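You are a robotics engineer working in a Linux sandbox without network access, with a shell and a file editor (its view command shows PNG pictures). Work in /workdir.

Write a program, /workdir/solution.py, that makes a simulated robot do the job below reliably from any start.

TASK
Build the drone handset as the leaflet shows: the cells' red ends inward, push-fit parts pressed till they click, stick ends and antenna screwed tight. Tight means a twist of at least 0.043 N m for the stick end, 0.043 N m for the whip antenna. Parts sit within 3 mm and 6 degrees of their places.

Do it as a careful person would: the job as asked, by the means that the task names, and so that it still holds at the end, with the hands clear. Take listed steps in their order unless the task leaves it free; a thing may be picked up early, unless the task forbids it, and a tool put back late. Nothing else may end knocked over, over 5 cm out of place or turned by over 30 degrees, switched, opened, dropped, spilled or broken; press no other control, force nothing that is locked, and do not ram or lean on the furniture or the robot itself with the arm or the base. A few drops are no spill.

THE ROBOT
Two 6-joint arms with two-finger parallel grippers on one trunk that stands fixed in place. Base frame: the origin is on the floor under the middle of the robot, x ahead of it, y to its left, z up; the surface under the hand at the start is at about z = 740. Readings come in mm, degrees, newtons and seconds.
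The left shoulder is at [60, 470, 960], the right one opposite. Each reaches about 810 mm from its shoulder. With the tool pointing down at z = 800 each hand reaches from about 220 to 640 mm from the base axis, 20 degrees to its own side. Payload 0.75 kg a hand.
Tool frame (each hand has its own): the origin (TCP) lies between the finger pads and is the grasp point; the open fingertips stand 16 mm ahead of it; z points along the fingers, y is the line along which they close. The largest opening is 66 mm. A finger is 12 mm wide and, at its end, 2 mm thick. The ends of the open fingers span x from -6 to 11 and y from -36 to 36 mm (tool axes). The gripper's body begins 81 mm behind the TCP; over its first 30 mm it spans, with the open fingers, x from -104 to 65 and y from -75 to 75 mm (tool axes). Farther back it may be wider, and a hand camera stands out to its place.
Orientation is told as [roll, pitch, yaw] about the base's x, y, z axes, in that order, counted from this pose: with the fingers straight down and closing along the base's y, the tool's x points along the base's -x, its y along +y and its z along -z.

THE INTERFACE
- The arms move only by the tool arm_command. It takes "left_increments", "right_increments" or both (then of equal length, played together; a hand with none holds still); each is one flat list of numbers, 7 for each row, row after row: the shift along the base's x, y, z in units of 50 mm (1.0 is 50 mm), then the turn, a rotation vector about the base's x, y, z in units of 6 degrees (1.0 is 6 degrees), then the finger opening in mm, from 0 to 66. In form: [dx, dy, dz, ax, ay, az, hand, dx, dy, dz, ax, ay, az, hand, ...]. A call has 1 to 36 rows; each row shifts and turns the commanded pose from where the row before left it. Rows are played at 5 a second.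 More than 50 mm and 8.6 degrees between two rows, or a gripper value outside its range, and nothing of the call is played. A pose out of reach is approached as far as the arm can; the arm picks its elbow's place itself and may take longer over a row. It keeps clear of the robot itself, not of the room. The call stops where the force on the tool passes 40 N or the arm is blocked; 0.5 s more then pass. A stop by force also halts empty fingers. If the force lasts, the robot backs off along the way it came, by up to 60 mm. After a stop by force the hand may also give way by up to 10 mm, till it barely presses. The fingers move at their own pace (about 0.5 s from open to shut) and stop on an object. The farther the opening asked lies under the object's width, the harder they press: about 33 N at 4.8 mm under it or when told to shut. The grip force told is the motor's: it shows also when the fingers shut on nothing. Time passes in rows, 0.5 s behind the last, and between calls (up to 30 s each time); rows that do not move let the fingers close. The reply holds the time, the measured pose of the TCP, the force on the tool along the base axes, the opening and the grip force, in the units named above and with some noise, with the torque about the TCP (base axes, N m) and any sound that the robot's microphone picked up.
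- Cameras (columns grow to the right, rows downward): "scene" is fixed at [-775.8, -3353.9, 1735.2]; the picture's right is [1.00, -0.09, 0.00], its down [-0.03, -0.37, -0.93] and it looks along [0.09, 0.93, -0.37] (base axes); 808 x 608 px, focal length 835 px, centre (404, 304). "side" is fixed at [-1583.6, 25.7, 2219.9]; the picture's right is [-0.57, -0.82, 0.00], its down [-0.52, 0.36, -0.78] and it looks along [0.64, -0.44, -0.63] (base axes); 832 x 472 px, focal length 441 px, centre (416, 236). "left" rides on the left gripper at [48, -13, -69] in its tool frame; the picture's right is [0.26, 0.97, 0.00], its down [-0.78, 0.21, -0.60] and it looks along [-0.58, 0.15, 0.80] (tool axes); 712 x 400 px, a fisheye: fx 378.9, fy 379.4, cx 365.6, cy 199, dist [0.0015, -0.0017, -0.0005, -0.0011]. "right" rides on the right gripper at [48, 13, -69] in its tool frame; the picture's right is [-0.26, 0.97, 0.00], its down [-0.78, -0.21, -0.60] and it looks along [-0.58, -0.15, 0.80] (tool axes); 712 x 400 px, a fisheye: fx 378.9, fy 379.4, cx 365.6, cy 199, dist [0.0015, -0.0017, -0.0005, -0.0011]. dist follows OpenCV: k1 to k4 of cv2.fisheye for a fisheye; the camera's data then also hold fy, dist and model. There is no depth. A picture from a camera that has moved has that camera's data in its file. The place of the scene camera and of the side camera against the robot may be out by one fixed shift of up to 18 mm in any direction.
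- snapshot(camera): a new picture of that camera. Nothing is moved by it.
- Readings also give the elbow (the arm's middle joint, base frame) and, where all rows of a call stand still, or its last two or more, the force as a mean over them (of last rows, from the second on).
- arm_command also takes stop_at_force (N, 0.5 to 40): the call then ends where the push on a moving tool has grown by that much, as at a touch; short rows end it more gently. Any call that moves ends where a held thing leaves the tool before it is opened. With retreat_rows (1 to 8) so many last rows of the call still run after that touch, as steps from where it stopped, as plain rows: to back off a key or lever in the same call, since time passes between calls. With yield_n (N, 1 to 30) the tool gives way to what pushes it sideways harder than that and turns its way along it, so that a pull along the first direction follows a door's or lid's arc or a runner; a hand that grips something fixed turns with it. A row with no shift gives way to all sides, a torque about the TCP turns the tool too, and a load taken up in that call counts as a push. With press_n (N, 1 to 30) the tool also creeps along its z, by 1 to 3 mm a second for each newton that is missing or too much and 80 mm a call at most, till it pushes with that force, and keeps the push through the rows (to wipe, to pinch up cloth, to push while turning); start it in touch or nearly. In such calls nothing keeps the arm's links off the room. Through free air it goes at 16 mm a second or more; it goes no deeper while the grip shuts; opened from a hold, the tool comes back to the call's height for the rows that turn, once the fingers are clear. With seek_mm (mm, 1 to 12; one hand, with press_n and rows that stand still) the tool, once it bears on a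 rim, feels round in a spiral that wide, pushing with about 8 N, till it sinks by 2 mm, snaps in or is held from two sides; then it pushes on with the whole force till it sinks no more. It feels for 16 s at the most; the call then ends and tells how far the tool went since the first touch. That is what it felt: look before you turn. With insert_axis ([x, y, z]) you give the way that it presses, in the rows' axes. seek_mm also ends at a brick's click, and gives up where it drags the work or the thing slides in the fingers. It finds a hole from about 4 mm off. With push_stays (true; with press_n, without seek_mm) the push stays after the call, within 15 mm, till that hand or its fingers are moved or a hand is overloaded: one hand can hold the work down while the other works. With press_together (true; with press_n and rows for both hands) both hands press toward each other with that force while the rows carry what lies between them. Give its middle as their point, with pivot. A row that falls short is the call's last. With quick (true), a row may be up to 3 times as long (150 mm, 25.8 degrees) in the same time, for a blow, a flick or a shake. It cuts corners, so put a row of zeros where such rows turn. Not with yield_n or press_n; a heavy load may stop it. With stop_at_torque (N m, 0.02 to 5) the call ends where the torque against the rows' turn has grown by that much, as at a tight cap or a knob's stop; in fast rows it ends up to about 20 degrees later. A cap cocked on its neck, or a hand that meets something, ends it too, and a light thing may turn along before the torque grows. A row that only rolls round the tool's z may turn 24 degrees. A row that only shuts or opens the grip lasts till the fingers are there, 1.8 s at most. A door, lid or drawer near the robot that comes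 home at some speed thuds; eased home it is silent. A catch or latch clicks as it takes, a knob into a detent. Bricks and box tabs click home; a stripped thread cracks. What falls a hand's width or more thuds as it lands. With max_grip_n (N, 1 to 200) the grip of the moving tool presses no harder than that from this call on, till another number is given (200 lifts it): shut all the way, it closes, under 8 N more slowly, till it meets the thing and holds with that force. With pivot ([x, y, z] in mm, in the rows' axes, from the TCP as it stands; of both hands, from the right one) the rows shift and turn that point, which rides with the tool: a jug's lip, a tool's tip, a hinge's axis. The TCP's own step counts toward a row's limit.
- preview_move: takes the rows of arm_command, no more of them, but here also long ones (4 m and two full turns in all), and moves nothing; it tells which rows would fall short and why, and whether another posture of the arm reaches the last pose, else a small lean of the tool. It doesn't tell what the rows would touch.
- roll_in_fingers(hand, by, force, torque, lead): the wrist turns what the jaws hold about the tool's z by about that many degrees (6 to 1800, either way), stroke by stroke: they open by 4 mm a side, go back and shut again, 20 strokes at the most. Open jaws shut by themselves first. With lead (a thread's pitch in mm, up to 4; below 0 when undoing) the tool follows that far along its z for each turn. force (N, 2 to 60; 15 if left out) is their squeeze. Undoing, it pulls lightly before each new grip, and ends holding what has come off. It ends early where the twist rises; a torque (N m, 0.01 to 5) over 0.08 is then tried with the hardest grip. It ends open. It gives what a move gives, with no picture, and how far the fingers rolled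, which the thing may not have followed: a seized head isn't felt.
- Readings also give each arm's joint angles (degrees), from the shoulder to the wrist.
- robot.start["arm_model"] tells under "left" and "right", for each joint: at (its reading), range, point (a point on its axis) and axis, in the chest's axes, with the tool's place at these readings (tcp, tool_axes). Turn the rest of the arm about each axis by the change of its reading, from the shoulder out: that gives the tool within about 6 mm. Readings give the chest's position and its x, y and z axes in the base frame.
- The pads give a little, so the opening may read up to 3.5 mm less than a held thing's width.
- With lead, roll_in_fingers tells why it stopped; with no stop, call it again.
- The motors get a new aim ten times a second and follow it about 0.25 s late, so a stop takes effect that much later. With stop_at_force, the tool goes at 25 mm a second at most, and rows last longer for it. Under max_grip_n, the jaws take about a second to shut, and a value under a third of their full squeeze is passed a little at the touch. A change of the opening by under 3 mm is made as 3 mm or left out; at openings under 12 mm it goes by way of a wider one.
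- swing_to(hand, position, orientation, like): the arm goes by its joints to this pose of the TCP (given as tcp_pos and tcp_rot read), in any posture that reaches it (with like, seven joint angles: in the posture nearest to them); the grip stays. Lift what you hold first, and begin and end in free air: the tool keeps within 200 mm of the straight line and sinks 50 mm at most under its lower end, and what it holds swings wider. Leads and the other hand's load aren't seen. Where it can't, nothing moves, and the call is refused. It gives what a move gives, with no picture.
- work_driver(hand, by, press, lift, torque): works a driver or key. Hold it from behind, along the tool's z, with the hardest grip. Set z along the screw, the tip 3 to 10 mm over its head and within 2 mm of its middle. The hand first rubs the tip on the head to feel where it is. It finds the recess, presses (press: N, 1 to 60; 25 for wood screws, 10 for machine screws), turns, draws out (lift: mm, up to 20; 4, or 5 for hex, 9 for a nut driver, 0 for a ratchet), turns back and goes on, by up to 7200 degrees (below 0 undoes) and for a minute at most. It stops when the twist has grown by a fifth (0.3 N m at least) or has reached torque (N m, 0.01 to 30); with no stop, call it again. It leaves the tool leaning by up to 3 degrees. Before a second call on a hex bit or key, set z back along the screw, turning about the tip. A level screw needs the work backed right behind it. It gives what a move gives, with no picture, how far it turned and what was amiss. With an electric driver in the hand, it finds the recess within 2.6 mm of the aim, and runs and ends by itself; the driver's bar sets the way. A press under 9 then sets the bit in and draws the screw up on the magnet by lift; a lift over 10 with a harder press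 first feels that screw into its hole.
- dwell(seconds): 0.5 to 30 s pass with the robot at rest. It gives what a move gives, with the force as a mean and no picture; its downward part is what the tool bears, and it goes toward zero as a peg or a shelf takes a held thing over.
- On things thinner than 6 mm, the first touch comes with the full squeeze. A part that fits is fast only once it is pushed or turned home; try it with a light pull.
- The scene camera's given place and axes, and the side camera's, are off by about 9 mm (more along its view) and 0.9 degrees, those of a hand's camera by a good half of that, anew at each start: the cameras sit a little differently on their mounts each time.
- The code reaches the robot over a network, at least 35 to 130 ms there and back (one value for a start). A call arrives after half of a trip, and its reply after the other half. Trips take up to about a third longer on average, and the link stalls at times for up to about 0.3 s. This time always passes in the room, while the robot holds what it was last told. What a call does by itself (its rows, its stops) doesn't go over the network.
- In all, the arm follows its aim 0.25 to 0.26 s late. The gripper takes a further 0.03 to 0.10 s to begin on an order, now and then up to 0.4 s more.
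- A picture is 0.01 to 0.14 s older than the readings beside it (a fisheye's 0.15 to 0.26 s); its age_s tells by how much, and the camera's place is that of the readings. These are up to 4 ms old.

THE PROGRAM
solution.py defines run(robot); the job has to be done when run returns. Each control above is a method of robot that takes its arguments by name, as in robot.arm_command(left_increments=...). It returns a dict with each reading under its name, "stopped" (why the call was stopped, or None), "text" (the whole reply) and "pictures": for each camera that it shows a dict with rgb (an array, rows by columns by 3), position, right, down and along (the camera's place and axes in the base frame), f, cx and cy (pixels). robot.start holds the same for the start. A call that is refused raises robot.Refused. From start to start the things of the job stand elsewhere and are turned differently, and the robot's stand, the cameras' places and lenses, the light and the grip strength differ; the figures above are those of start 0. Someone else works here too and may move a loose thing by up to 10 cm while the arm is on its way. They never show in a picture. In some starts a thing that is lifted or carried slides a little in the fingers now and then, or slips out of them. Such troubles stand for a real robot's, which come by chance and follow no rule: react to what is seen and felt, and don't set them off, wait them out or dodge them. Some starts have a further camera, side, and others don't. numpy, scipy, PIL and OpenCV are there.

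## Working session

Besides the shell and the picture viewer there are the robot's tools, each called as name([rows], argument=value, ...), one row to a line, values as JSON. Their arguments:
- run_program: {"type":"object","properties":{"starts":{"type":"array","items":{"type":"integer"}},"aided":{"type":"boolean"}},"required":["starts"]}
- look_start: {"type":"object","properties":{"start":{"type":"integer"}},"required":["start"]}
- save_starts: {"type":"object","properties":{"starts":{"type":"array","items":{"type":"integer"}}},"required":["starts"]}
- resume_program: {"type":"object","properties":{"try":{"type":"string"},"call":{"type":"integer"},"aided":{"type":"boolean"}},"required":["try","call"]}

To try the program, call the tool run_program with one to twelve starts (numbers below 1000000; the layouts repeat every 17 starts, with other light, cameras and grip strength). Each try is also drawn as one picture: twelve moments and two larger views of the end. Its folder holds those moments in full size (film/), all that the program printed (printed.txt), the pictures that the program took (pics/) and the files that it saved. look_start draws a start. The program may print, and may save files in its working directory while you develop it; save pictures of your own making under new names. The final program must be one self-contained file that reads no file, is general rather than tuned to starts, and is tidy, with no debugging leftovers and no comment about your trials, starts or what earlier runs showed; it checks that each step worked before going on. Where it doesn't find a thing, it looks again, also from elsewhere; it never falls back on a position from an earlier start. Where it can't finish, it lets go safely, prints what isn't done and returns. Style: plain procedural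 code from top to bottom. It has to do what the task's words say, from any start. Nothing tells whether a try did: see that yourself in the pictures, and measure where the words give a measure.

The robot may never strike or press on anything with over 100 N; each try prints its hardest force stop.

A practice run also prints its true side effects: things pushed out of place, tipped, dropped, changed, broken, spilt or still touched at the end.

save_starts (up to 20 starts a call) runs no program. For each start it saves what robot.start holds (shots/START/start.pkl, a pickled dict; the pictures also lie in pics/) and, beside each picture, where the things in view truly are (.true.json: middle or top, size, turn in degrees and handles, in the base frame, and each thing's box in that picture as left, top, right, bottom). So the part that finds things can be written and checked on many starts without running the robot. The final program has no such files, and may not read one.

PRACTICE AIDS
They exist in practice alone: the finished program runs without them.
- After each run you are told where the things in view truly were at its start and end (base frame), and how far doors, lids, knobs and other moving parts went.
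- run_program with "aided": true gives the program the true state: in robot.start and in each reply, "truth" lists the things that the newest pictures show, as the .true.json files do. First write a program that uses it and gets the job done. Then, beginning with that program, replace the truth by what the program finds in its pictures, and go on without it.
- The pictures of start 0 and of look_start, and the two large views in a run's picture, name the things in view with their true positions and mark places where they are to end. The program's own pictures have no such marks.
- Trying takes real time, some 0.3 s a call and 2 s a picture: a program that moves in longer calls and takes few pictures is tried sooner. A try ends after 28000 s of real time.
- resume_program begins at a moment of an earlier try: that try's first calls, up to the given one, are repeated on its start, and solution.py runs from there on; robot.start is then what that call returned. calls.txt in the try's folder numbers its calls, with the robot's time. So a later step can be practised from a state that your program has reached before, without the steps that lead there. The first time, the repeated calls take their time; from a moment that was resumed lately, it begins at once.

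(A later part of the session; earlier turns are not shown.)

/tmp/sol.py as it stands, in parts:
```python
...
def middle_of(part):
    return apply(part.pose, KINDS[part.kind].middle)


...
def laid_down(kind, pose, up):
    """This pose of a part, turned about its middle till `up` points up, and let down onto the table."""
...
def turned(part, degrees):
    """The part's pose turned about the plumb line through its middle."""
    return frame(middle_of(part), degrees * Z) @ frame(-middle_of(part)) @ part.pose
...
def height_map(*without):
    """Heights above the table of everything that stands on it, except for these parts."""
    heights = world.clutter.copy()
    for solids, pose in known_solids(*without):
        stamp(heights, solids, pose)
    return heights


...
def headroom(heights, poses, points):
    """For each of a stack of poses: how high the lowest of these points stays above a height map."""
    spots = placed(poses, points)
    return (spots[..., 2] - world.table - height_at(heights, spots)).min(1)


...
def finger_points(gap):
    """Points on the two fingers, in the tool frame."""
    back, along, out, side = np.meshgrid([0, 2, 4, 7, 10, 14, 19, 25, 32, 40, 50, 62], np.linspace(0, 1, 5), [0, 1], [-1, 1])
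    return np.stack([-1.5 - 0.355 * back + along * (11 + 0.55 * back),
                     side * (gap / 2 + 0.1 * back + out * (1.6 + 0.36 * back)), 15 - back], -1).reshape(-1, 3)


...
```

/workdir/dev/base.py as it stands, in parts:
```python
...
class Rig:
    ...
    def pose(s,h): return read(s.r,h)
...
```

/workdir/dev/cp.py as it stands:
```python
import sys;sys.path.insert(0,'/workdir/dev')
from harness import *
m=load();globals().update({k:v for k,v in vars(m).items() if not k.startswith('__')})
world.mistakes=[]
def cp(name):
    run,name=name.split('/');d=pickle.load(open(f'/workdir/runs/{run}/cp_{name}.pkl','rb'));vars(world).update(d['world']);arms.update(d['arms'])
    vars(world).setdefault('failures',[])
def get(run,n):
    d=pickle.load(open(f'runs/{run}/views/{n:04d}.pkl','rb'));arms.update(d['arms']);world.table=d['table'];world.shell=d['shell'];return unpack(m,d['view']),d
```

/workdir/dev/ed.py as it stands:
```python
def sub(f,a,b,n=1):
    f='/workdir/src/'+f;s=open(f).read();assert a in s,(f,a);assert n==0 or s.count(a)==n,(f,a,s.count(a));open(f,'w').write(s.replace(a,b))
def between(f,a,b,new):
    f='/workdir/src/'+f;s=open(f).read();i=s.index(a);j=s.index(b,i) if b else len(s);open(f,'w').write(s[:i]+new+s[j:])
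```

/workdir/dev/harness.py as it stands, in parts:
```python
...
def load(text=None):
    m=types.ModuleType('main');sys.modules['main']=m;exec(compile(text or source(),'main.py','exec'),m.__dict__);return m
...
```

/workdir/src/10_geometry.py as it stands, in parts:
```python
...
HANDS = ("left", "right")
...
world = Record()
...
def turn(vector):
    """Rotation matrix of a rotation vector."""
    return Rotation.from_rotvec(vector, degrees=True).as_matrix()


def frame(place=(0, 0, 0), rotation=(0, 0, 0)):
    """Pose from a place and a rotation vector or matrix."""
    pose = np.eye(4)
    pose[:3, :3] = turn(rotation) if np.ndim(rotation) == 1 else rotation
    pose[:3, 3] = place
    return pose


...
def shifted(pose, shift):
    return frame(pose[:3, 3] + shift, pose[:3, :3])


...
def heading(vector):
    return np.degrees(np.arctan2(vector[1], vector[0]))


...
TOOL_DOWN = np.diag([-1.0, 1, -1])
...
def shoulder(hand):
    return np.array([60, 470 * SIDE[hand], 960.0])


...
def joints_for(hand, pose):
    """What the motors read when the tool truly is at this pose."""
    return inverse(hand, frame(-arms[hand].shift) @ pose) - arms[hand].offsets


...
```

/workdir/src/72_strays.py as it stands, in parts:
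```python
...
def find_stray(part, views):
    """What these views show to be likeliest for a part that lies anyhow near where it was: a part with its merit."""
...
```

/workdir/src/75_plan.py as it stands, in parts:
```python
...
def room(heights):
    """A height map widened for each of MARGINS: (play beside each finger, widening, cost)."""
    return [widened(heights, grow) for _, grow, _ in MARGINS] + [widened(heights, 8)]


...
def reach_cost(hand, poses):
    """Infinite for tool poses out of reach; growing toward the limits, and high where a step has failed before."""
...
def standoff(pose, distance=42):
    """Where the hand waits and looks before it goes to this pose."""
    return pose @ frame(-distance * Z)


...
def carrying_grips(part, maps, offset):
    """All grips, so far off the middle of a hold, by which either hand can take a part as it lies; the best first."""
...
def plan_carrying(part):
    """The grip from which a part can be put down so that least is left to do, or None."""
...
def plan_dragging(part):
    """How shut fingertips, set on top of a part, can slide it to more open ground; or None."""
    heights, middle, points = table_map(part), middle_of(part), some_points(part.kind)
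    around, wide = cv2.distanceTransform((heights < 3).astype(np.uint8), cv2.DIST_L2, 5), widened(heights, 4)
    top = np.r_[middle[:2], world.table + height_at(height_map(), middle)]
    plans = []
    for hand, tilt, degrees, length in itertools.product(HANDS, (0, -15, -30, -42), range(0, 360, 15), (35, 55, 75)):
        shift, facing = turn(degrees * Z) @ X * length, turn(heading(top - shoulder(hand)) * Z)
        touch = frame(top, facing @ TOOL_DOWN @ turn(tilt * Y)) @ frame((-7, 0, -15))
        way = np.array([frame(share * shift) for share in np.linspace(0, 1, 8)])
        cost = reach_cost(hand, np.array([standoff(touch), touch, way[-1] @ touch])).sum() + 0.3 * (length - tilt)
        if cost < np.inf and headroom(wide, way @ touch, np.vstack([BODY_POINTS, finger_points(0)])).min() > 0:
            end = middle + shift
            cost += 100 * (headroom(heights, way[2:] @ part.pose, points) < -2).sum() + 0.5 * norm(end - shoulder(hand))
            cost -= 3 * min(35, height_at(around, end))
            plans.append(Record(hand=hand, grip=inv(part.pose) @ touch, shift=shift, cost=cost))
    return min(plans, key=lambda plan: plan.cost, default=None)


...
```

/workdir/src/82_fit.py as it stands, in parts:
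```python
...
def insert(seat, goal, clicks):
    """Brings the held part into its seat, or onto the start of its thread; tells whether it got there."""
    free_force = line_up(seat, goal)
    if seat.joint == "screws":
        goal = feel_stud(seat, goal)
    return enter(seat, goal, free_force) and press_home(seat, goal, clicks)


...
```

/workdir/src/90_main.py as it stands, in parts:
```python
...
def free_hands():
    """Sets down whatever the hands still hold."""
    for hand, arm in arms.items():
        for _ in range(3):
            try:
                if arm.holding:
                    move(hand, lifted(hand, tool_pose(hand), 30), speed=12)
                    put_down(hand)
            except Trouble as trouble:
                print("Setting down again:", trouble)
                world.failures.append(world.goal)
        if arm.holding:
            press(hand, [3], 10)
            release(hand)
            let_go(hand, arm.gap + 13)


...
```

```bash
cd /workdir && grep -n "JOINT_LOW\b.*=\|JOINT_HIGH.*=\|^UPPER_ARM\|^FOREARM\|^HULL\|PLATFORM_FRONT.*=\|FRICTION.*=" -B1 -A1 src/10_geometry.py | cut -c1-200 | head -30; python3 - <<'E'
import pickle
d=pickle.load(open('/workdir/shots/0/start.pkl','rb'))
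print([ (j['at'],j['range']) for j in d['arm_model']['right']['joints']] if 'joints' in d['arm_model']['right'] else d['arm_model']['right'])
E
python3 - <<'E'
import sys,glob,pickle,numpy as np
# extremes of joints reached in the runs
lo=np.full(6,999.);hi=-lo;J=[]
for f in glob.glob('/workdir/runs/04[034]_start*/log.pkl'):
    for n,name,kw,r in pickle.load(open(f,'rb')):
        for h in ('left','right'):
            a=r[h+'_joint angles'];J.append(a)
J=np.array(J);print(J.min(0),J.max(0))
E
```

```text
84-
85:UPPER_ARM, FOREARM, WRIST = np.array([60.0, 0, 300]), 300.0, 199.8
86:JOINT_LOW = np.array([-100, -100, 26, -115, 12, -165])
87:JOINT_HIGH = np.array([100, 68, 160, 115, 120, 165])
88:FRICTION = np.array([0.22, 0.7, 0.42, 0.12, 0.1, 0.3])
89-STICTION = np.array([0.3, 0.85, 0.55, 0.14, 0.1, 0.35])
90-TOOL_DOWN = np.diag([-1.0, 1, -1])
91:PLATFORM_FRONT, PLATFORM_TOP, WALL = 178, 835, 705
92:HULL = np.array([point for spans in (((-104, 65), (-25, 25), (-80, -125)), ((-35, 35), (-75, 75), (-63, -100)),
93-                                     ((-35, 35), (-35, 35), (-200,)), ((0,), (0,), (-240,)))
{'at': [53.53, 24.08, 0.0, 63.14, 0.09, 94.16, 53.19], 'range': [[-175.0, 175.0], [-104.0, 70.0], [0.0, 0.0], [2.0, 178.0], [-175.0, 175.0], [-105.0, 126.0], [-175.0, 175.0]], 'point': [[60.0, -470.0, -48.1], [60.0, -470.0, 0.0], [60.0, -470.0, 0.0], [165.1, -327.9, 249.6], [283.8, -167.2, 259.3], [343.2, -86.9, 264.2], [341.6, -88.8, 159.5]], 'axis': [[0.0, 0.0, 1.0], [-0.8041, 0.5945, 0.0], [0.0, 0.0, 0.0], [-0.8041, 0.5945, 0.0], [0.5938, 0.8032, 0.0486], [-0.8042, 0.5944, 0.0016], [-0.0155, -0.0183, -0.9997]], 'slides': [False, False, False, False, False, False, False], 'tcp': [340.2, -90.6, 64.5], 'tool_axes': [[-0.9999, -0.005, 0.0148], [-0.0053, 0.9998, -0.0183], [-0.0147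, -0.0183, -0.9997]]}
[ -32.7  -24.     0.    25.7 -135.6    6.6 -163. ] [ 75.6  67.3   0.  148.9 105.1 115.9 164.8]
```

```bash
cd /workdir && python3 - <<'E'
import sys;sys.path.insert(0,'dev')
from ed import *
sub('10_geometry.py','JOINT_HIGH = np.array([100, 68, 160','JOINT_HIGH = np.array([100, 70.5, 160')
sub('10_geometry.py','JOINT_LOW = np.array([-100, -100, 26, -115, 12,','JOINT_LOW = np.array([-100, -100, 26, -115, 10,')
sub('75_plan.py','''    for hand, tilt, degrees, length in itertools.product(HANDS, (0, -15, -30, -42), range(0, 360, 15), (35, 55, 75)):
        shift, facing = turn(degrees * Z) @ X * length, turn(heading(top - shoulder(hand)) * Z)
        touch = frame(top, facing @ TOOL_DOWN @ turn(tilt * Y)) @ frame((-7, 0, -15))
        way = np.array([frame(share * shift) for share in np.linspace(0, 1, 8)])
        cost = reach_cost(hand, np.array([standoff(touch), touch, way[-1] @ touch])).sum() + 0.3 * (length - tilt)
        if cost < np.inf and headroom(wide, way @ touch, np.vstack([BODY_POINTS, finger_points(0)])).min() > 0:
''','''    slants = [(0, 0), (0, -15), (0, -30), (0, -42), (-15, -49), (15, -49), (-15, -56), (15, -56)]
    for hand, (yaw, tilt), degrees, length in itertools.product(HANDS, slants, range(0, 360, 15), (35, 55, 75)):
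        shift, facing = turn(degrees * Z) @ X * length, turn((heading(top - shoulder(hand)) + yaw) * Z)
        touch = frame(top, facing @ TOOL_DOWN @ turn(tilt * Y)) @ frame((-7, 0, -15))
        way = np.array([frame(share * shift) for share in np.linspace(0, 1, 8)])
        cost = reach_cost(hand, np.array([standoff(touch), touch, way[-1] @ touch])).sum() + 0.3 * (length - tilt)
        if cost < np.inf and headroom(wide, way @ touch, np.vstack([BODY_POINTS, finger_points(0)])).min() > 0:
''')
E
grep -n "def scan" -A24 src/30_vision.py
cat > dev/far.py <<'E'
import sys;sys.path.insert(0,'dev')
from cp import *
cp('044_start11/done16')
p=[p for p in world.parts if p.kind=='stick end' and p.seat is None][0]
q=plan_carrying(p);print(q and (q.hand,q.cost,q.play,q.width,joints_for(q.hand,p.pose@q.grip).round()))
q=plan_dragging(p);print(q and (q.hand,q.cost,q.shift,joints_for(q.hand,p.pose@q.grip).round()))
world.clutter[:]=0;world.parts=[]
for kind,up in (('stick end',X),('switch',X),('knob',Z),('cell',Z),('display',Z),('fan',Z),('gimbal',Z),('speaker',Z),('radio module',Z)):
    out=[]
    for d in (715,730,745):
        s=''
        for yaw in range(0,180,30):
            c=shoulder('right')+d*turn(33*Z)@X
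            p=Record(kind=kind,seat=None,places=[],flat=True,pose=laid_down(kind,frame(c),up));p.pose=shifted(turned(p,yaw),0*Z);p.pose=shifted(p.pose,(c-middle_of(p))*[1,1,0]);world.parts=[p]
            maps=room(height_map(p))
            s+='c' if any(carrying_grips(p,maps,o) for o in (0*Z,-2.5*Z,-4.5*Z)) else 'd' if plan_dragging(p) else '-'
        out.append(s)
    print(kind,out,flush=True)
E
time python3 dev/far.py
```

```text
168:def scan(view, model, poses, span, blur, axes=None, **scene):
169-    """Slides a model, at each of these poses in the camera, over the table; gives (match, pose), best first."""
170-    smooth = cv2.GaussianBlur(view.image, (0, 0), blur)
171-    gradient = np.stack([cv2.Sobel(smooth, -1, 1, 0), cv2.Sobel(smooth, -1, 0, 1)]) / 8
172-    gradient /= np.sqrt((gradient ** 2).sum((0, 3), keepdims=True) + (0.025 / blur) ** 2)
173-    axes = camera_pose(view)[:2, :3] if axes is None else axes
174-    found = []
175-    for pose in poses:
176-        edges = outline(view, model, pose, **scene)
177-        if len(edges.points) < 8:
178-            continue
179-        some = slice(None, None, max(1, len(edges.points) // 200))
180-        points = apply(pose, edges.points[some])
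181-        step = blur * norm(points.mean(0)) / world.lens.focal[0]
182-        ticks = np.arange(-np.ceil(span / step), np.ceil(span / step) + 1) * step
183-        shifts = np.array(list(itertools.product(ticks, ticks))) @ axes
184-        pixels = project(points[:, None] + shifts).astype(np.float32)
185-        slope = sum(cv2.remap(gradient[k], pixels, None, cv2.INTER_LINEAR) * edges.across[some, k, None, None]
186-                    for k in (0, 1))
187-        response = np.einsum("nkc,nc->nk", slope, edges.steps[some])
188-        response = np.where(response > 0, 1, -0.3) * response ** 2
189-        response = np.where(edges.either_way[some, None], 0.6 * (slope ** 2).sum(2), response)
190-        match = np.average(response, axis=0, weights=edges.weights[some]).astype(np.float32)
191-        peaks = np.nonzero(match >= cv2.dilate(match.reshape(len(ticks), -1), np.ones((3, 3))).ravel())[0]
192-        found += [(match[k], shifted(pose, shifts[k])) for k in peaks[np.argsort(-match[peaks])[:2]]]
('right', np.float64(230.13613010607716), np.float64(7.0), np.float64(22.86307065990918), array([ 32.,  68.,  46.,  42.,  26., -39.]))
('right', np.float64(318.9123082574984), array([ 14.24, -53.13,   0.  ]), array([37., 69., 40., -1., 32., -0.]))
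stick end ['cccccc', '------', '------']
switch ['ccccdc', 'cccc--', 'ccc---']
knob ['cccccc', '------', '------']
cell ['ccccdc', 'ccccdc', '-c----']
display ['cccccc', 'cccccc', '------']
fan ['cccccc', '------', '------']
gimbal ['cccccc', 'cccccc', 'cccccc']
speaker ['cccccc', '------', '------']
radio module ['cccccc', '------', '------']
real	1m53.957s
user	1m52.791s
sys	0m1.108s
```

```bash
cd /workdir && python3 - <<'E'
import sys;sys.path.insert(0,'dev')
from ed import *
sub('30_vision.py','step = blur * norm(points.mean(0)) / world.lens.focal[0]','step = blur * max(100, norm(points.mean(0))) / world.lens.focal[0]')
sub('90_main.py','''        except Trouble as trouble:
            print("Going on after:", trouble)''','''        except (Trouble, ValueError, cv2.error) as trouble:
            print("Going on after:", trouble)''')
E
W=170 ./tr 044_start6 556 573 | cut -c1-170
cat > /tmp/t.py <<'E'
import sys;sys.path.insert(0,'dev')
from cp import *
cp('044_start6/done12');m.debug=lambda *a:None
V=[get('044_start6',n)[0] for n in (574,576,578)]
p=[p for p in world.parts if p.kind=='front shell'][0];world.parts=[q for q in world.parts if q is not p]
print(middle_of(p));p.pose=shifted(p.pose,[0,-40,50]);t=time.time()
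f=find_stray(p,V);print(middle_of(f),f.merit,f.edges,f.colours,f.flat,heading(f.pose[:3,0]),time.time()-t)
E
python3 /tmp/t.py
```

```text
[556] l 2 {'max_grip_n': 200} [426.7,191.6,770.7] [1.0,0.9,-92.9] F [3.36,-2.7,-1.91] g 51.7 0.1 t 1058.6 
[557] l 4 [426.8,191.9,802.4] [0.8,1.1,-92.8] F [-1.9,0.2,-4.6] g 51.7 0.1 t 1060.2 
[558] l 2 [427.4,191.4,804.0] [1.0,0.9,-92.7] F [0.42,-1.04,-4.97] g 65.7 0.2 t 1061.5 
[559] # handset 5 0.49 2541.19 [ 0.2 0.1 0.2 -0. 0.1 -0.5]
[559] # done gimbal 0.7 [ 0.1 0.4 0.2 -0.2 -0.3 -0.8] TRUE 426 195 746 1 0
[559] CHECKPOINT done12
[559] # SEAT 13 front shell real 1977
[560] l 15 [452.4,139.0,822.5] [1.7,-1.4,-2.6] F [-0.47,1.27,2.46] g 65.7 0.0 t 1067.4 
[561] # handset 5 0.5 1691.76 [-0.6 -0.3 -0.1 0.2 -0.7 0.9]
[562] l 10 [532.5,345.4,819.5] [2.1,-0.5,3.6] F [2.14,-0.12,2.48] g 65.7 0.1 t 1071.6 
[563] # close front shell 0.82 0.28 [ 0. 0.1 0.1 0.3 0.4 -0.8] TRUE 504 343 740 -83 0
[564] l 6 [532.2,344.8,790.0] [1.9,-0.6,3.4] F [2.01,0.11,2.99] g 28.9 0.1 t 1074.8 
[565] l 5 [532.0,344.6,778.0] [1.9,-0.7,3.4] F [2.9,-1.1,3.4] g 28.9 0.1 t 1076.5 
[566] l 2 [531.9,343.6,777.2] [1.9,-0.7,3.4] F [1.9,1.0,3.5] g 28.9 0.0 t 1077.5 
[567] l 2 [530.6,344.2,775.2] [2.0,-0.3,3.3] F [-5.3,0.8,2.9] g 28.9 0.0 t 1078.6 
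[568] l 3 [529.9,344.4,775.1] [2.0,-0.1,3.2] F [-7.08,1.61,2.87] g 15.2 32.9 t 1080.0 
[568] # gripped [-0.1 0.2 0.1 0.9 -0.1 0.9] 15.2 14.4
[569] l 7 [529.2,345.1,801.9] [2.2,0.1,3.3] F [-1.18,0.68,-6.13] g 15.2 33.1 t 1082.1 
[570] # lengths 406.04 0.74 [0.74,0.74,0.74,0.49,0.74,0.34]
[570] # hand front shell 0.74 [-0.1 -0.1 -0.1 0.6 -0.1 0.6] TRUE 503 343 767 -84 0
[571] l 11 [518.8,285.8,857.3] [2.0,-0.9,1.7] F [-2.0,1.5,-0.5] g 0.0 26.1 t 1084.7 stopped in row 4 (left hand): the held thing left the tool; the commanded pose is now 
[572] swin l 0 {'position': [523.5375111766865,283.81235775889144,871.0248941005074],'orientation': [1.2447800279953303,-2.55864730966332,1.7227936016229413],'like': [22.
[572] # TROUBLE a part slipped out of the fingers
[573] l 5 [444.2,264.1,861.4] [-0.3,5.6,0.0] F [10.51,-4.97,-2.16] g 66.1 0.2 t 1087.3 
[527.32 344.49 765.77]
[545.59 344.8  765.77] 1.2926639946471579 0.8044637422223851 0.4082002524247726 True -85.5554941034626 37.44268488883972
```

```bash
cd /workdir && for s in 14 15 16 9 10; do echo == $s; grep -n "TROUBLE\|# stray\|force" runs/044_start$s/trace.txt | grep -v "press_n\|max_grip" | cut -d: -f2- | sed -e 's/  */ /g' | cut -c1-190; done
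```

```text
== 14
[324] # TROUBLE the radio module did not go into its place
[338] # stray radio module [(0.66, 0.52), (0.66, 0.52), (0.65, 0.52)] [315.4 234.1 745.3] [ 0. -0. 1.] True TRUE 316 235 740 43 0
[749] # TROUBLE the front shell did not go into its place
[763] # stray front shell [(0.85, 0.41), (0.85, 0.41), (0.85, 0.41)] [427. 274.8 765.3] [ 0. -0. 1.] True TRUE 
== 15
[160] # TROUBLE the display is not where it was
[166] # stray display [(0.66, 0.41), (0.65, 0.41), (0.65, 0.41)] [452.2 88.8 752.1] [ 0. -0. 1.] True TRUE 453 88 740 -31 0
[172] # stray display [(0.71, 0.58), (0.71, 0.58), (0.71, 0.58)] [452.2 87.6 752.1] [-0. -0. 1.] True TRUE 453 88 740 -31 0
[287] # TROUBLE a part slipped out of the fingers
[293] # stray cell [(0.76, 0.69), (0.76, 0.68), (0.76, 0.68)] [409. 118.3 748.7] [-0. 0. 1.] True TRUE 409 120 737 75 58
[299] # stray cell [(0.77, 0.92), (0.69, 0.9), (0.69, 0.9)] [408.5 118.6 748.7] [-0. 0. 1.] True TRUE 409 120 737 75 58
[546] # TROUBLE the fingers did not close on the switch
[552] # stray switch [(0.63, 0.45), (0.63, 0.45), (0.63, 0.45)] [346.9 88.6 747.1] [ 0. -1. 0.] True TRUE 495 174 746 91 0
[605] # TROUBLE the switch is not where it was
[612] # stray switch [(0.36, -0.11), (0.36, -0.12), (0.36, -0.12)] [384.4 -92.4 747.1] [ 1. -0. 0.] True TRUE 386 -85 740 -93 54
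[619] # stray switch [(0.0, 0.0), (0.0, 0.0), (0.0, 0.0)] [322.7 124.2 747.1] [ 1. 0. -0.] True TRUE 494 174 746 91 0
[625] # stray switch [(0.23, 0.08), (0.18, 0.07), (0.18, 0.07)] [249.3 49.1 747.1] [-0. -1. 0.] True TRUE 386 -85 740 -93 54
[1170] # TROUBLE the stick end was not seen twice in the same place
[1176] # stray stick end [(0.49, 0.73), (0.46, 0.65), (0.62, 0.7)] [364.5 -91. 746.3] [ 1. 0. -0.] True TRUE 365 -92 739 -66 125
[1185] # TROUBLE the fingers did not get round the stick end
[1191] # stray stick end [(0.63, 0.67), (0.6, 0.65), (0.59, 0.63)] [356.1 -88.7 746.3] [1. 0. 0.] True TRUE 357 -89 737 -111 90
[1365] # TROUBLE the antenna is not where it was
[1371] # stray antenna [(0.59, 0.8), (0.53, 0.8), (0.6, 0.56)] [ 487.2 -271.1 754.2] [ 1. -0. -0.2] False TRUE 
== 16
[103] # TROUBLE the stick end was not seen twice in the same place
[110] # stray stick end [(0.67, 0.61), (0.65, 0.6), (0.59, 0.64)] [401. -11.9 748.9] [ 0.9 -0. 0.4] False TRUE 400 -12 738 -137 65
[292] # stray cell [(0.56, 0.89), (0.56, 0.89), (0.56, 0.88)] [391.9 174.9 759.8] [0. 0. 1.] False TRUE 392 176 751 90 0
[1067] # TROUBLE the fingers did not close on the antenna
[1073] # stray antenna [(0.61, 0.56), (0.6, 0.55), (0.61, 0.48)] [373.2 82.2 750.4] [ 1. -0. 0.1] False TRUE 
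== 9
[436] # TROUBLE a part slipped out of the fingers
[442] # stray switch [(0.76, 0.27), (0.76, 0.27), (0.76, 0.27)] [294.3 -31.7 747.2] [0. 1. 0.] True TRUE 291 -39 740 64 90
[448] # stray switch [(0.7, 0.44), (0.71, 0.43), (0.71, 0.43)] [293.9 -31.5 747.2] [-1. -0. 0.] True TRUE 291 -39 740 64 90
[469] # TROUBLE the fingers did not close on the switch
[475] # stray switch [(0.59, 0.33), (0.59, 0.33), (0.59, 0.33)] [333. 124.3 755.2] [-0. -0. 1.] True TRUE 333 124 740 -56 0
[516] # TROUBLE the fingers did not get round the switch
[522] # stray switch [(0.73, 0.55), (0.73, 0.55), (0.73, 0.55)] [ 467.9 -338.4 747.2] [-1. -0. -0.] True TRUE 477 -339 740 -89 90
== 10
[1070] # TROUBLE the antenna is not where it was
[1076] # stray antenna [(0.64, 0.54), (0.67, 0.5), (0.65, 0.48)] [ 515.3 -239.8 754.8] [ 1. -0. -0.2] False TRUE 510 -236 737 -128 101
```

```bash
cd /workdir && W=150 ./tr 044_start14 240 326 | grep -v "^\[[0-9]*\] swin" | sed -e 's/\] [lr] [0-9]* \(.*\) F \[[^,]*,[^,]*,\([^]]*\)\] g \([0-9.]*\) .* t [0-9.]*/] \1 Fz \2 g \3/' | grep "#\|stopped\|click" | cut -c1-130 | head -90
```

```text
[240] # handset 5 0.66 934.31 [ 0. 0. 0.1 0. -0.1 -0.2]
[240] # lengths 136.03 0.71 [0.73,0.73,0.73,0.25,0.27,0.22]
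[240] # work radio module 0.71 [ 0. -0.1 0.1 0.1 0.1 -0.1] TRUE 443 136 766 90 0
[240] # hover [ 0.3 -0.2 -0. -0.4 0.8 2.2]
[241] # enter [ 0.2 -0.1 -0.1 0.2 -0.4 6.9] 3.6 0.9 0
[242] # enter [ 0.2 0.1 -0.3 -0.5 -0.3 0.8] -2.5 2.4 0
[243] # pressed 6 0 0.21
[244] # pressed 13 0 0.1
[245] # pressed 19 0 0.21
[246] # pressed 23 0 0.09
[247] # home 0 0 [ 0.4 0. -0.1 0.5 1.4 0.5]
[250] # pressed 6 0 0.13
[251] # pressed 13 0 0.1
[252] # pressed 19 0 0.12
[253] # pressed 23 0 0.1
[254] # pressed 27 0 -0.1
[255] # home 1 0 [ 1.1 -0.4 -0.4 2. 3.9 0.8]
[258] # pressed 6 0 0.12
[259] # pressed 13 0 0.12
[260] # pressed 19 0 0.12
[261] # pressed 23 0 0.1
[262] # pressed 27 0 0.0
[263] {'press_n': 30,'insert_axis': [0.0,0.0,-1.0]} [449.1,129.6,772.2] [1.6,-3.9,-3.6] Fz 31.66 g 26.8 stopped in row 
[263] # pressed 30 0 -0.3
[264] # home 2 0 [ 1.8 -0.8 -0.7 3.2 6. 0.9]
[266] # handset 5 0.67 861.38 [ 0.1 -0.6 -0.8 2.6 3.4 -0.4]
[266] # lengths 134.4 0.73 [0.75,0.75,0.74,0.28,0.29,0.35]
[266] # work radio module 0.73 [ 0. -0.1 -0.1 0.1 0. -0.1] TRUE 441 135 793 90 0
[269] # handset 5 0.66 913.56 [ 0.2 0.1 -0.1 -0.2 0.4 0.7]
[269] # lengths 135.62 0.72 [0.75,0.75,0.75,0.26,0.24,0.23]
[269] # work radio module 0.72 [ 0. -0.1 0.2 0. 0. -0.1] TRUE 447 132 764 90 1
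[269] # hover [ 0.2 -0.3 0.1 1. 0.5 0.3]
[270] # enter [-0.2 -0. -0.4 -0.4 -0. 5. ] 1.7 -0.3 0
[271] # enter [-0.2 -0. -0.4 -0.6 -0.2 2.4] -0.9 0.8 0
[272] # enter [-0.2 -0. -0.4 -0.5 0.1 1.6] -1.7 0.9 0
[273] # pressed 6 0 1.01
[274] # pressed 13 0 0.2
[275] # pressed 19 0 0.5
[276] # pressed 23 0 0.1
[277] # home 0 0 [ 0.1 -0.4 -0.3 1.2 2. 0. ]
[280] # pressed 6 0 0.02
[281] # pressed 13 0 -0.0
[282] # pressed 19 0 0.12
[283] # pressed 23 0 0.1
[284] # pressed 27 0 0.2
[285] # home 1 0 [ 0.9 -0.7 -0.5 2.4 4.3 0.1]
[288] # pressed 6 0 0.03
[289] # pressed 13 0 0.09
[290] # pressed 19 0 0.01
[291] # pressed 23 0 0.12
[292] # pressed 27 0 -0.0
[293] {'press_n': 30,'insert_axis': [0.0,0.0,-1.0]} [453.5,126.1,772.0] [0.8,-3.8,-4.6] Fz 31.15 g 26.8 stopped in row 
[293] # pressed 30 0 -0.32
[294] # home 2 0 [ 1.7 -1.3 -1. 4.2 6.7 0.6]
[296] # handset 5 0.66 845.78 [ 0.4 0. -0.8 3.3 4.4 -0.1]
[296] # lengths 134.74 0.73 [0.74,0.74,0.74,0.29,0.28,0.37]
[296] # work radio module 0.73 [-0. -0.1 -0.2 0.1 -0.1 -0.1] TRUE 447 132 794 89 1
[299] # handset 5 0.65 915.71 [-0. 0.1 -0. -0.3 0.3 0.1]
[299] # lengths 135.85 0.74 [0.75,0.75,0.75,0.23,0.23,0.27]
[299] # work radio module 0.74 [ 0. -0.1 -0. 0.1 -0. -0.1] TRUE 450 132 763 88 0
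[299] # hover [-0.1 0.2 0. -2.3 -0.5 -0.5]
[301] # enter [ 0.3 -0.1 0.2 0.1 -0.5 4.6] 1.3 1.5 0
[302] # enter [ 0.2 0. 0.2 -0.2 -0.7 1.3] -2.0 0.6 0
[303] # pressed 6 0 1.12
[304] # pressed 13 0 0.1
[305] # pressed 19 0 0.12
[306] # pressed 23 0 -0.0
[307] # home 0 0 [ 0.6 -0.3 0.2 1.1 1. 0.3]
[310] # pressed 6 0 0.13
[311] # pressed 13 0 0.12
[312] # pressed 19 0 -0.01
[313] # pressed 23 0 0.01
[314] # pressed 27 0 -0.0
[315] # home 1 0 [ 1.4 -0.6 -0.2 2.8 4. 0.4]
[318] # pressed 6 0 0.13
[319] # pressed 13 0 0.2
[320] # pressed 19 0 0.62
[321] # pressed 23 0 1.42
[322] # pressed 27 0 0.52
[323] {'press_n': 30,'insert_axis': [0.0,0.0,-1.0]} [459.0,121.6,769.5] [1.0,-5.0,-5.5] Fz 31.47 g 26.8 stopped in row 
[323] # pressed 30 0 -0.3
[324] # home 2 0 [ 2.6 -1.3 -0.8 4.9 7.7 -2.3]
[324] # TROUBLE the radio module did not go into its place
```

```bash
cd /workdir && W=400 ./tr 044_start14 226 246 | grep -v "^\[[0-9]*\] swin" | sed -e 's/\] [lr] [0-9]* \(.*\) F \[[^,]*,[^,]*,\([^]]*\)\] g \([0-9.]*\) [0-9.]* t [0-9.]*/] \1 Fz \2 g \3/' | cut -c1-150 | grep -v lengths;  C=130 ./ts 044_start14 338 362 | grep -v lengths; grep -n "radio" src/25_parts.py src/20_models.py | cut -c1-220; ls runs/044_start14/dbg | awk '$0>"0228" && $0<"0360"' | tr '\n' ' '
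```

```text
[226] # placed [ 0.6 -0.2 -0.2 2.1 1.6 1.7]
[227] {'max_grip_n': 200} [423.6,382.6,752.9] [-0.8,-46.8,-118.0] Fz -0.66 g 39.8 head pan,tilt: [17.8,58.3]
[228] [436.5,404.7,773.8] [-1.0,-46.3,-117.9] Fz -5.1 g 39.8 head pan,tilt: [17.8,58.3]
[229] [432.5,377.9,801.1] [-0.2,-2.7,61.3] Fz -4.34 g 65.8 head pan,tilt: [17.8,58.3]
[230] # close radio module 0.63 0.64 [ 0.1 0. 0.1 -0.3 -1.8 0.1] TRUE 430 375 740 155 0
[231] [431.4,374.8,771.8] [0.2,-2.6,61.4] Fz 3.11 g 41.8 head pan,tilt: [17.8,58.3]
[232] [430.2,374.0,758.2] [0.2,-2.3,61.2] Fz 2.8 g 41.8 head pan,tilt: [17.8,58.3]
[233] [429.8,374.8,757.4] [0.2,-2.5,60.8] Fz 2.54 g 26.8 head pan,tilt: [17.8,58.3]
[233] # gripped [-0.2 -0.2 0.3 0.7 0.6 1.6] 26.8 28
[234] [430.7,375.1,786.0] [0.4,-2.6,60.9] Fz -5.9 g 26.8 head pan,tilt: [17.8,58.3]
[235] # hand radio module 0.76 [ 0.1 -0.3 0. -1.4 0.2 0. ] TRUE 430 376 769 154 0
[236] [442.8,137.8,807.5] [2.3,-2.4,-2.5] Fz 2.7 g 26.8 head pan,tilt: [17.8,58.3]
[237] # handset 5 0.65 871.99 [ 0. 0.2 0. 0.8 -0. 0.1]
[237] # work radio module 0.7 [ 0. -0.1 -0.1 0.1 0. -0.1] TRUE 441 140 792 90 0
[238] [445.9,135.1,809.8] [2.6,-2.2,-2.4] Fz 0.6 g 26.8 head pan,tilt: [17.8,58.3]
[239] [444.5,133.3,781.7] [2.2,-2.4,-2.8] Fz 3.24 g 26.8 head pan,tilt: [17.8,58.3]
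[240] # handset 5 0.66 934.31 [ 0. 0. 0.1 0. -0.1 -0.2]
[240] # work radio module 0.71 [ 0. -0.1 0.1 0.1 0.1 -0.1] TRUE 443 136 766 90 0
[240] # hover [ 0.3 -0.2 -0. -0.4 0.8 2.2]
[241] [443.4,132.6,778.1] [2.3,-2.3,-2.9] Fz 3.5 g 26.8 head pan,tilt: [17.8,58.3]
[241] # enter [ 0.2 -0.1 -0.1 0.2 -0.4 6.9] 3.6 0.9 0
[242] [443.4,133.2,772.1] [2.5,-2.3,-3.1] Fz 5.0 g 26.8 head pan,tilt: [17.8,58.3]
[242] # enter [ 0.2 0.1 -0.3 -0.5 -0.3 0.8] -2.5 2.4 0
[243] {'press_n': 6,'insert_axis': [0.0,0.0,-1.0]} [443.8,132.9,771.9] [2.5,-2.4,-3.0] Fz 8.76 g 26.8 head pan,tilt: [17.8,58.3]
[243] # pressed 6 0 0.21
[244] {'press_n': 13,'insert_axis': [0.0,0.0,-1.0]} [444.3,132.3,771.8] [2.3,-2.6,-3.1] Fz 14.59 g 26.8 head pan,tilt: [17.8,58.3]
[244] # pressed 13 0 0.1
[245] {'press_n': 19,'insert_axis': [0.0,0.0,-1.0]} [444.6,132.2,771.6] [2.4,-2.6,-3.0] Fz 20.01 g 26.8 head pan,tilt: [17.8,58.3]
[245] # pressed 19 0 0.21
[246] {'press_n': 23,'insert_axis': [0.0,0.0,-1.0]} [445.3,132.2,771.5] [2.3,-2.6,-3.0] Fz 23.56 g 26.8 head pan,tilt: [17.8,58.3]
[246] # pressed 23 0 0.09
[338] # stray radio module [(0.66,0.52),(0.66,0.52),(0.65,0.52)] [315.4 234.1 745.3] [0 0 1.] True TRUE 316 235 740 43 0
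[340] # close radio module 0.56 0.54 [0.1 0 -0.3 -0.2 -0.5 -0.5] TRUE 316 235 740 43 0
[347] # gripped [0.2 0.1 -0.5 -0.8 -0.2 -0.3] 26.8 28
[349] # hand radio module 0.47 [0 0 -0.3 0 0.1 0.3] TRUE 317 233 773 43 0
[351] # handset 5 0.52 1174.86 [-0.6 0.6 -0.9 3.8 5.5 -0.4]
[351] # work radio module 0.72 [0 -0.1 0.2 0.1 0 0 ] TRUE 451 129 794 -92 1
[354] # handset 5 0.54 1558.11 [0.1 -0.1 0.1 0.1 0 0.2]
[354] # work radio module 0.72 [0 -0.1 0.1 0 0 0 ] TRUE 457 124 766 -92 0
[359] # pressed 6 0 0.0
[360] # pressed 13 0 0.2
[361] # pressed 19 0 0.6
[362] # pressed 23 1 2.41
src/25_parts.py:26:    "radio module": describe("grey", 650, 2, (0, 0, 6), (28, 24), 4.7),
src/25_parts.py:51:          seat("radio module", 0, 24.8, FLOOR + 8.1, 3.3, "clicks"),
src/20_models.py:154:    "radio module": [box(0, 0, 28, 24, 0, 10, STEEL)] + [rod(*p, 1, 10, 13.6, GOLD) for p in quadrants(8.1, 8.1)],
0230_close.jpg 0235_hand.jpg 0237_work.jpg 0240_work.jpg 0266_work.jpg 0269_work.jpg 0296_work.jpg 0299_work.jpg 0340_close.jpg 0349_hand.jpg 0351_work.jpg 0354_work.jpg 
```

```bash
cd /workdir && python3 - <<'E'
import cv2,numpy as np
ims=[cv2.imread(f'runs/044_start14/dbg/{n}.jpg') for n in ('0230_close','0240_work','0340_close','0354_work')]
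ims=[cv2.resize(i[100:700,300:1200],None,fx=.8,fy=.8) for i in ims]
cv2.imwrite('/tmp/m.jpg',np.vstack([np.hstack(ims[:2]),np.hstack(ims[2:])]))
E
grep -h "# close radio\|# hand radio\|# done radio" runs/04[34]_start*/trace.txt | cut -c1-110 | tail -30;  grep "radio" runs/044_start14/trace.txt | head -8 | cut -c1-150
```

```text
[208] # close radio module 0.62 0.27 [-0.3 -0.2  0.1 -0.6  0.4 -0. ] TRUE 325 -197 740 167 0
[213] # hand radio module 0.78 [ 0.1  0.3  0.  -0.8 -0.3 -0.1] TRUE 324 -197 770 168 0
[223] # close radio module 0.46 0.37 [ 0.1  0.   0.2  1.7 -1.2 -0.7] TRUE 397 25 740 47 0
[229] # hand radio module 0.31 [ 0.1  0.  -0.6 -0.1  0.2  0.4] TRUE 397 26 770 47 0
[183] # close radio module 0.58 0.03 [-0.1 -0.  -0.1 -0.3 -0.7 -0.5] TRUE 380 56 740 -141 0
[190] # hand radio module 0.45 [ 0.1 -0.1 -0.4  0.9  0.2  0.5] TRUE 379 57 770 -141 0
[162] # close radio module 0.66 0.25 [-0.   0.1 -0.1  0.  -0.  -0.7] TRUE 335 137 740 57 0
[167] # hand radio module 0.53 [-0.  -0.1  0.   0.   0.1  0.2] TRUE 336 137 771 57 0
[207] # close radio module 0.69 -0.22 [ 0.2 -0.   0.3 -0.4  0.1 -0.3] TRUE 525 -376 740 17 0
[213] # hand radio module 0.76 [ 0.1  0.1 -0.  -0.2 -0.2 -0. ] TRUE 524 -377 770 17 0
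[222] # close radio module 0.6 0.77 [-0.  -0.1  0.2 -0.7  2.3 -0.4] TRUE 363 56 740 167 0
[228] # hand radio module 0.72 [ 0.1 -0.6  0.6 -0.1  0.2  0.1] TRUE 363 57 770 167 0
[194] # close radio module 0.6 0.63 [ 0.1 -0.   0.  -1.   0.3 -0.6] TRUE 360 106 740 5 0
[201] # hand radio module 0.55 [-0.  -0.1 -0.3 -0.5 -0.1  0.7] TRUE 359 105 771 5 0
[216] # close radio module 0.72 0.22 [-0.2  0.  -0.2  1.8 -1.4  0. ] TRUE 638 70 740 -160 0
[222] # hand radio module 0.79 [ 0.3  0.5 -0.3 -2.1  0.1  0.8] TRUE 640 67 765 -145 1
[230] # close radio module 0.63 0.64 [ 0.1  0.   0.1 -0.3 -1.8  0.1] TRUE 430 375 740 155 0
[235] # hand radio module 0.76 [ 0.1 -0.3  0.  -1.4  0.2  0. ] TRUE 430 376 769 154 0
[340] # close radio module 0.56 0.54 [ 0.1  0.  -0.3 -0.2 -0.5 -0.5] TRUE 316 235 740 43 0
[349] # hand radio module 0.47 [ 0.  -0.  -0.3 -0.   0.1  0.3] TRUE 317 233 773 43 0
[197] # close radio module 0.5 0.6 [ 0.1 -0.1 -0.1 -0.2 -0.3 -0.9] TRUE 303 150 740 -84 0
[202] # hand radio module 0.51 [ 0.1 -0.1 -0.5  0.4 -0.   0.6] TRUE 305 148 771 -83 0
[198] # close radio module 0.58 0.62 [ 0.   0.  -0.1  0.4  0.1 -0.5] TRUE 337 176 740 49 0
[204] # hand radio module 0.47 [ 0.  -0.1 -0.1  0.3  0.2  0.4] TRUE 336 175 771 49 0
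[188] # close radio module 0.64 0.63 [-0.   0.   0.3 -0.3  0.4 -0.4] TRUE 322 92 740 -177 0
[193] # hand radio module 0.63 [ 0.  -0.4  0.2  0.4  0.1  0.3] TRUE 322 93 769 -177 0
[181] # close radio module 0.55 0.53 [-0.1 -0.1  0.1 -0.5 -0.6 -0.7] TRUE 380 56 740 -141 0
[188] # hand radio module 0.46 [ 0.1 -0.  -0.5 -0.8  0.2  0.4] TRUE 380 55 769 -141 0
[160] # close radio module 0.65 0.68 [ 0.   0.1 -0.1  0.2 -0.1 -0.8] TRUE 335 137 740 57 0
[165] # hand radio module 0.51 [ 0.  -0.2  0.2 -0.4  0.1  0.2] TRUE 336 136 770 57 0
[103] # parts [('antenna', 0.78, np.False_), ('switch', 0.49, np.False_), ('radio module', 0.38, np.True_)] missing []
[214] # SEAT 2 radio module real 905
[216] # close radio module 0.72 0.22 [-0.2  0.  -0.2  1.8 -1.4  0. ] TRUE 638 70 740 -160 0
[222] # hand radio module 0.79 [ 0.3  0.5 -0.3 -2.1  0.1  0.8] TRUE 640 67 765 -145 1
[230] # close radio module 0.63 0.64 [ 0.1  0.   0.1 -0.3 -1.8  0.1] TRUE 430 375 740 155 0
[235] # hand radio module 0.76 [ 0.1 -0.3  0.  -1.4  0.2  0. ] TRUE 430 376 769 154 0
[237] # work radio module 0.7 [ 0.  -0.1 -0.1  0.1  0.  -0.1] TRUE 441 140 792 90 0
[240] # work radio module 0.71 [ 0.  -0.1  0.1  0.1  0.1 -0.1] TRUE 443 136 766 90 0
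```

View /tmp/m.jpg

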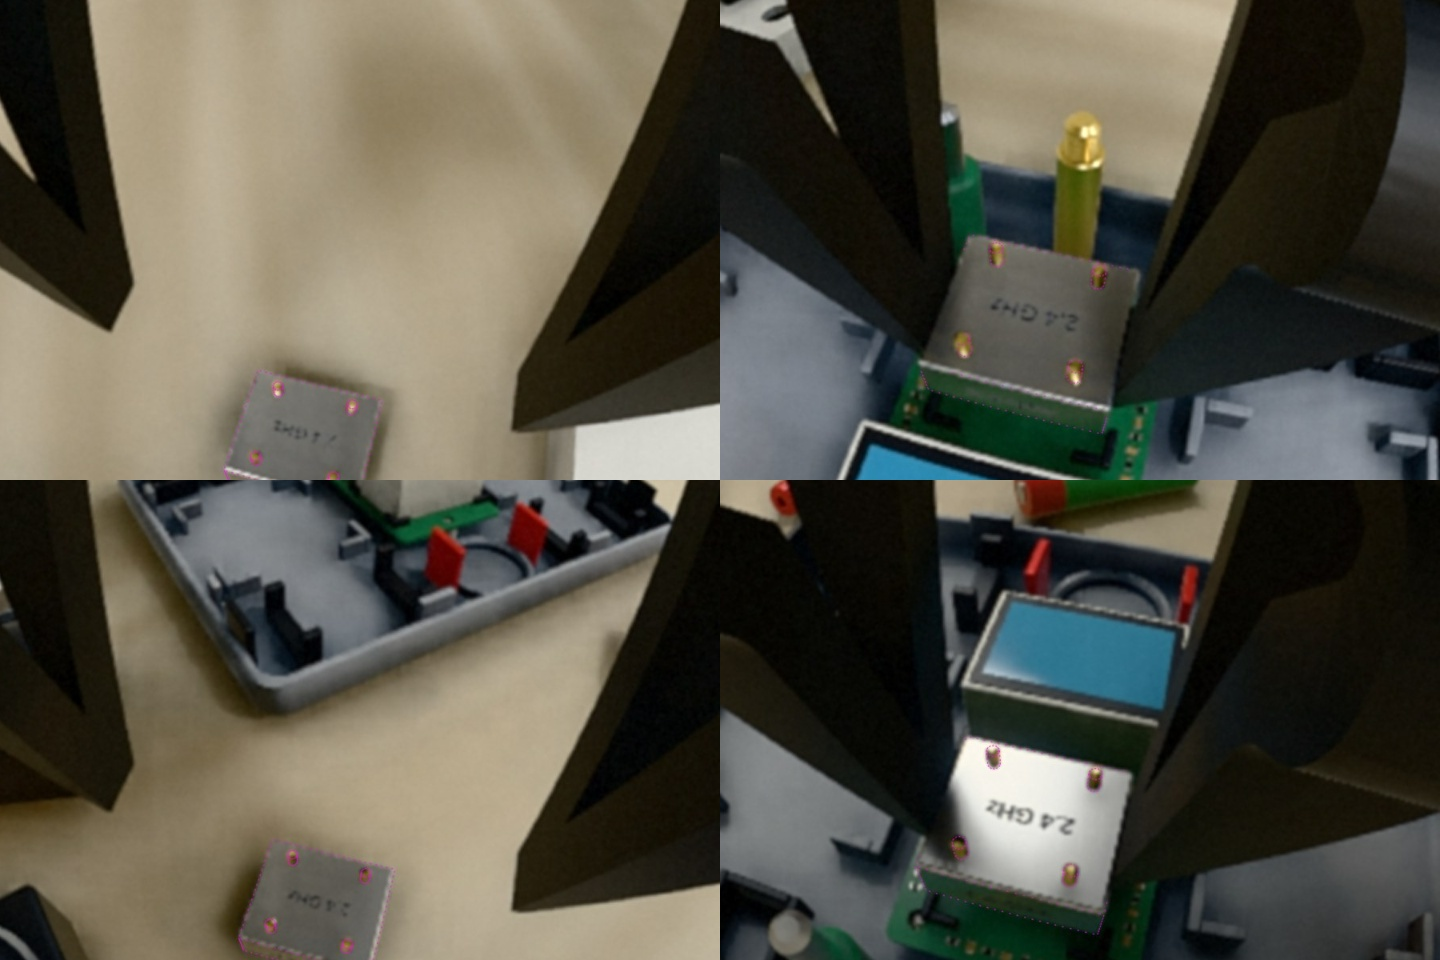

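```bash
cd /workdir && cat > tq <<'E'
#!/bin/bash
W=500 ./tr "$@" | grep -v "^\[[0-9]*\] swin\|# lengths" | sed -e 's/\] [lr] [0-9]* \(.*\) F \[[^,]*,[^,]*,\([^]]*\)\] g \([0-9.]*\) [0-9.]* t [0-9.]*/] \1 Fz \2 g \3/' -e 's/head pan,tilt: \[[^]]*\]//' -e "s/,'insert_axis[^}]*//" | cut -c1-${C:-140}
E
chmod +x tq; ./tq 044_start14 706 749 | grep "#\|click\|stopped" | head -60; ./tq 044_start14 764 800 | grep "#\|click\|stopped" | head -30
```

```text
[707] # handset 5 0.46 2183.95 [-0.4 0.5 0.4 0.1 0.2 0.2]
[709] # close front shell 0.8 0.35 [-0.2 0.2 0.1 0.2 0. 0.1] TRUE 
[713] # gripped [-0.2 -0. -0.3 -0.6 1.4 -1. ] 25.1 24
[715] # hand front shell 0.72 [-0.2 -0.2 0.1 -0.7 -0.4 0. ] TRUE 
[717] # work front shell 0.77 [ 0.1 0. 0.3 0.1 0.2 -0. ] TRUE 
[719] # work front shell 0.79 [ 0.1 -0. 0. -0. 0.1 -0. ] TRUE 
[719] # hover [ 0. -0.2 -0.1 -0.6 0.7 1. ]
[721] # enter [-0.1 -0.1 0.1 -0.5 0.4 13.3] 3.8 0.0 0
[722] # enter [ 0.1 -0.2 -0. 0.9 0.6 10.9] 1.4 3.6 0
[723] # work front shell 0.8 [ 0. 0. -0. -0. 0. -0.] TRUE 
[724] # enter [-0. -0. 0.2 0.1 0.2 10.3] 0.8 1.0 1
[725] # enter [-0.1 0.1 0.2 -0.2 -0.5 8.1] -1.4 -0.4 1
[728] # pressed 6 0 -0.07
[729] # pressed 13 0 -0.0
[730] # pressed 19 0 0.1
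[731] # pressed 23 0 0.1
[732] # home 0 0 [ 0.3 -0.3 -0.1 1.7 0.4 1.5]
[735] # pressed 6 0 0.1
[736] # pressed 13 0 0.1
[737] # pressed 19 0 0.32
[738] # pressed 23 0 0.0
[739] # pressed 27 0 0.12
[740] # home 1 0 [ 1.4 -1. -0.6 4.9 3.7 0.3]
[743] # pressed 6 0 0.13
[744] # pressed 13 0 0.19
[745] # pressed 19 0 0.22
[746] # pressed 23 0 0.0
[747] # pressed 27 0 0.2
[748] # pressed 30 0 0.1
[749] # home 2 0 [ 2.6 -1.7 -1. 8.3 7.4 -0.3]
[749] # TROUBLE the front shell did not go into its place
[765] # handset 5 0.42 2464.25 [-0.1 -0.1 -1.8 4. 6.2 -0.3]
[767] # close front shell 0.78 0.26 [-0.1 -0.1 0.2 -0.2 -0.4 -0.3] TRUE 
[770] # gripped [-0.1 -0.1 0.1 -0.9 -0.2 0.1] 15.2 14.4
[772] # hand front shell 0.72 [-0. -0. -0.3 -0.1 -0.1 0.6] TRUE 
[774] # work front shell 0.75 [-0. -0. 0. 0.1 -0. -0.1] TRUE 
[776] # work front shell 0.78 [ 0. 0.1 -0. -0.1 0. 0. ] TRUE 
[776] # hover [ 0.3 -0.1 0.1 0.3 1.5 2.1]
[781] # enter [-0.5 0.5 0.1 -2.5 -3. 10.8] 1.3 -3.9 0
[782] # enter [-0.4 0.1 0.2 -1.3 -1.1 9.5] 0.0 -0.8 0
[783] # enter [-0.5 0.1 0.1 -1. -1. 8.7] -0.8 -1.0 0
[784] # enter [-0.5 0.1 0.1 -1. -1.2 7.1] -2.4 -0.2 0
[787] # pressed 6 0 0.2
[788] # pressed 13 0 0.22
[789] # pressed 19 1 1.02
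[790] # home 0 1 [ 0.9 -0.6 -0.4 1.7 4.9 -1.4]
[792] # SEAT 14 knob real 2664
[795] # close knob 0.79 0.49 [ 0. 0. 0. -0.4 -0.7 0.1] TRUE 365 -311 740 53 0
[795] # bore 1 0.8 1.0
[800] # gripped [-0.1 0.2 0. -0.3 -1.1 0.2] 15.8 17.0
```

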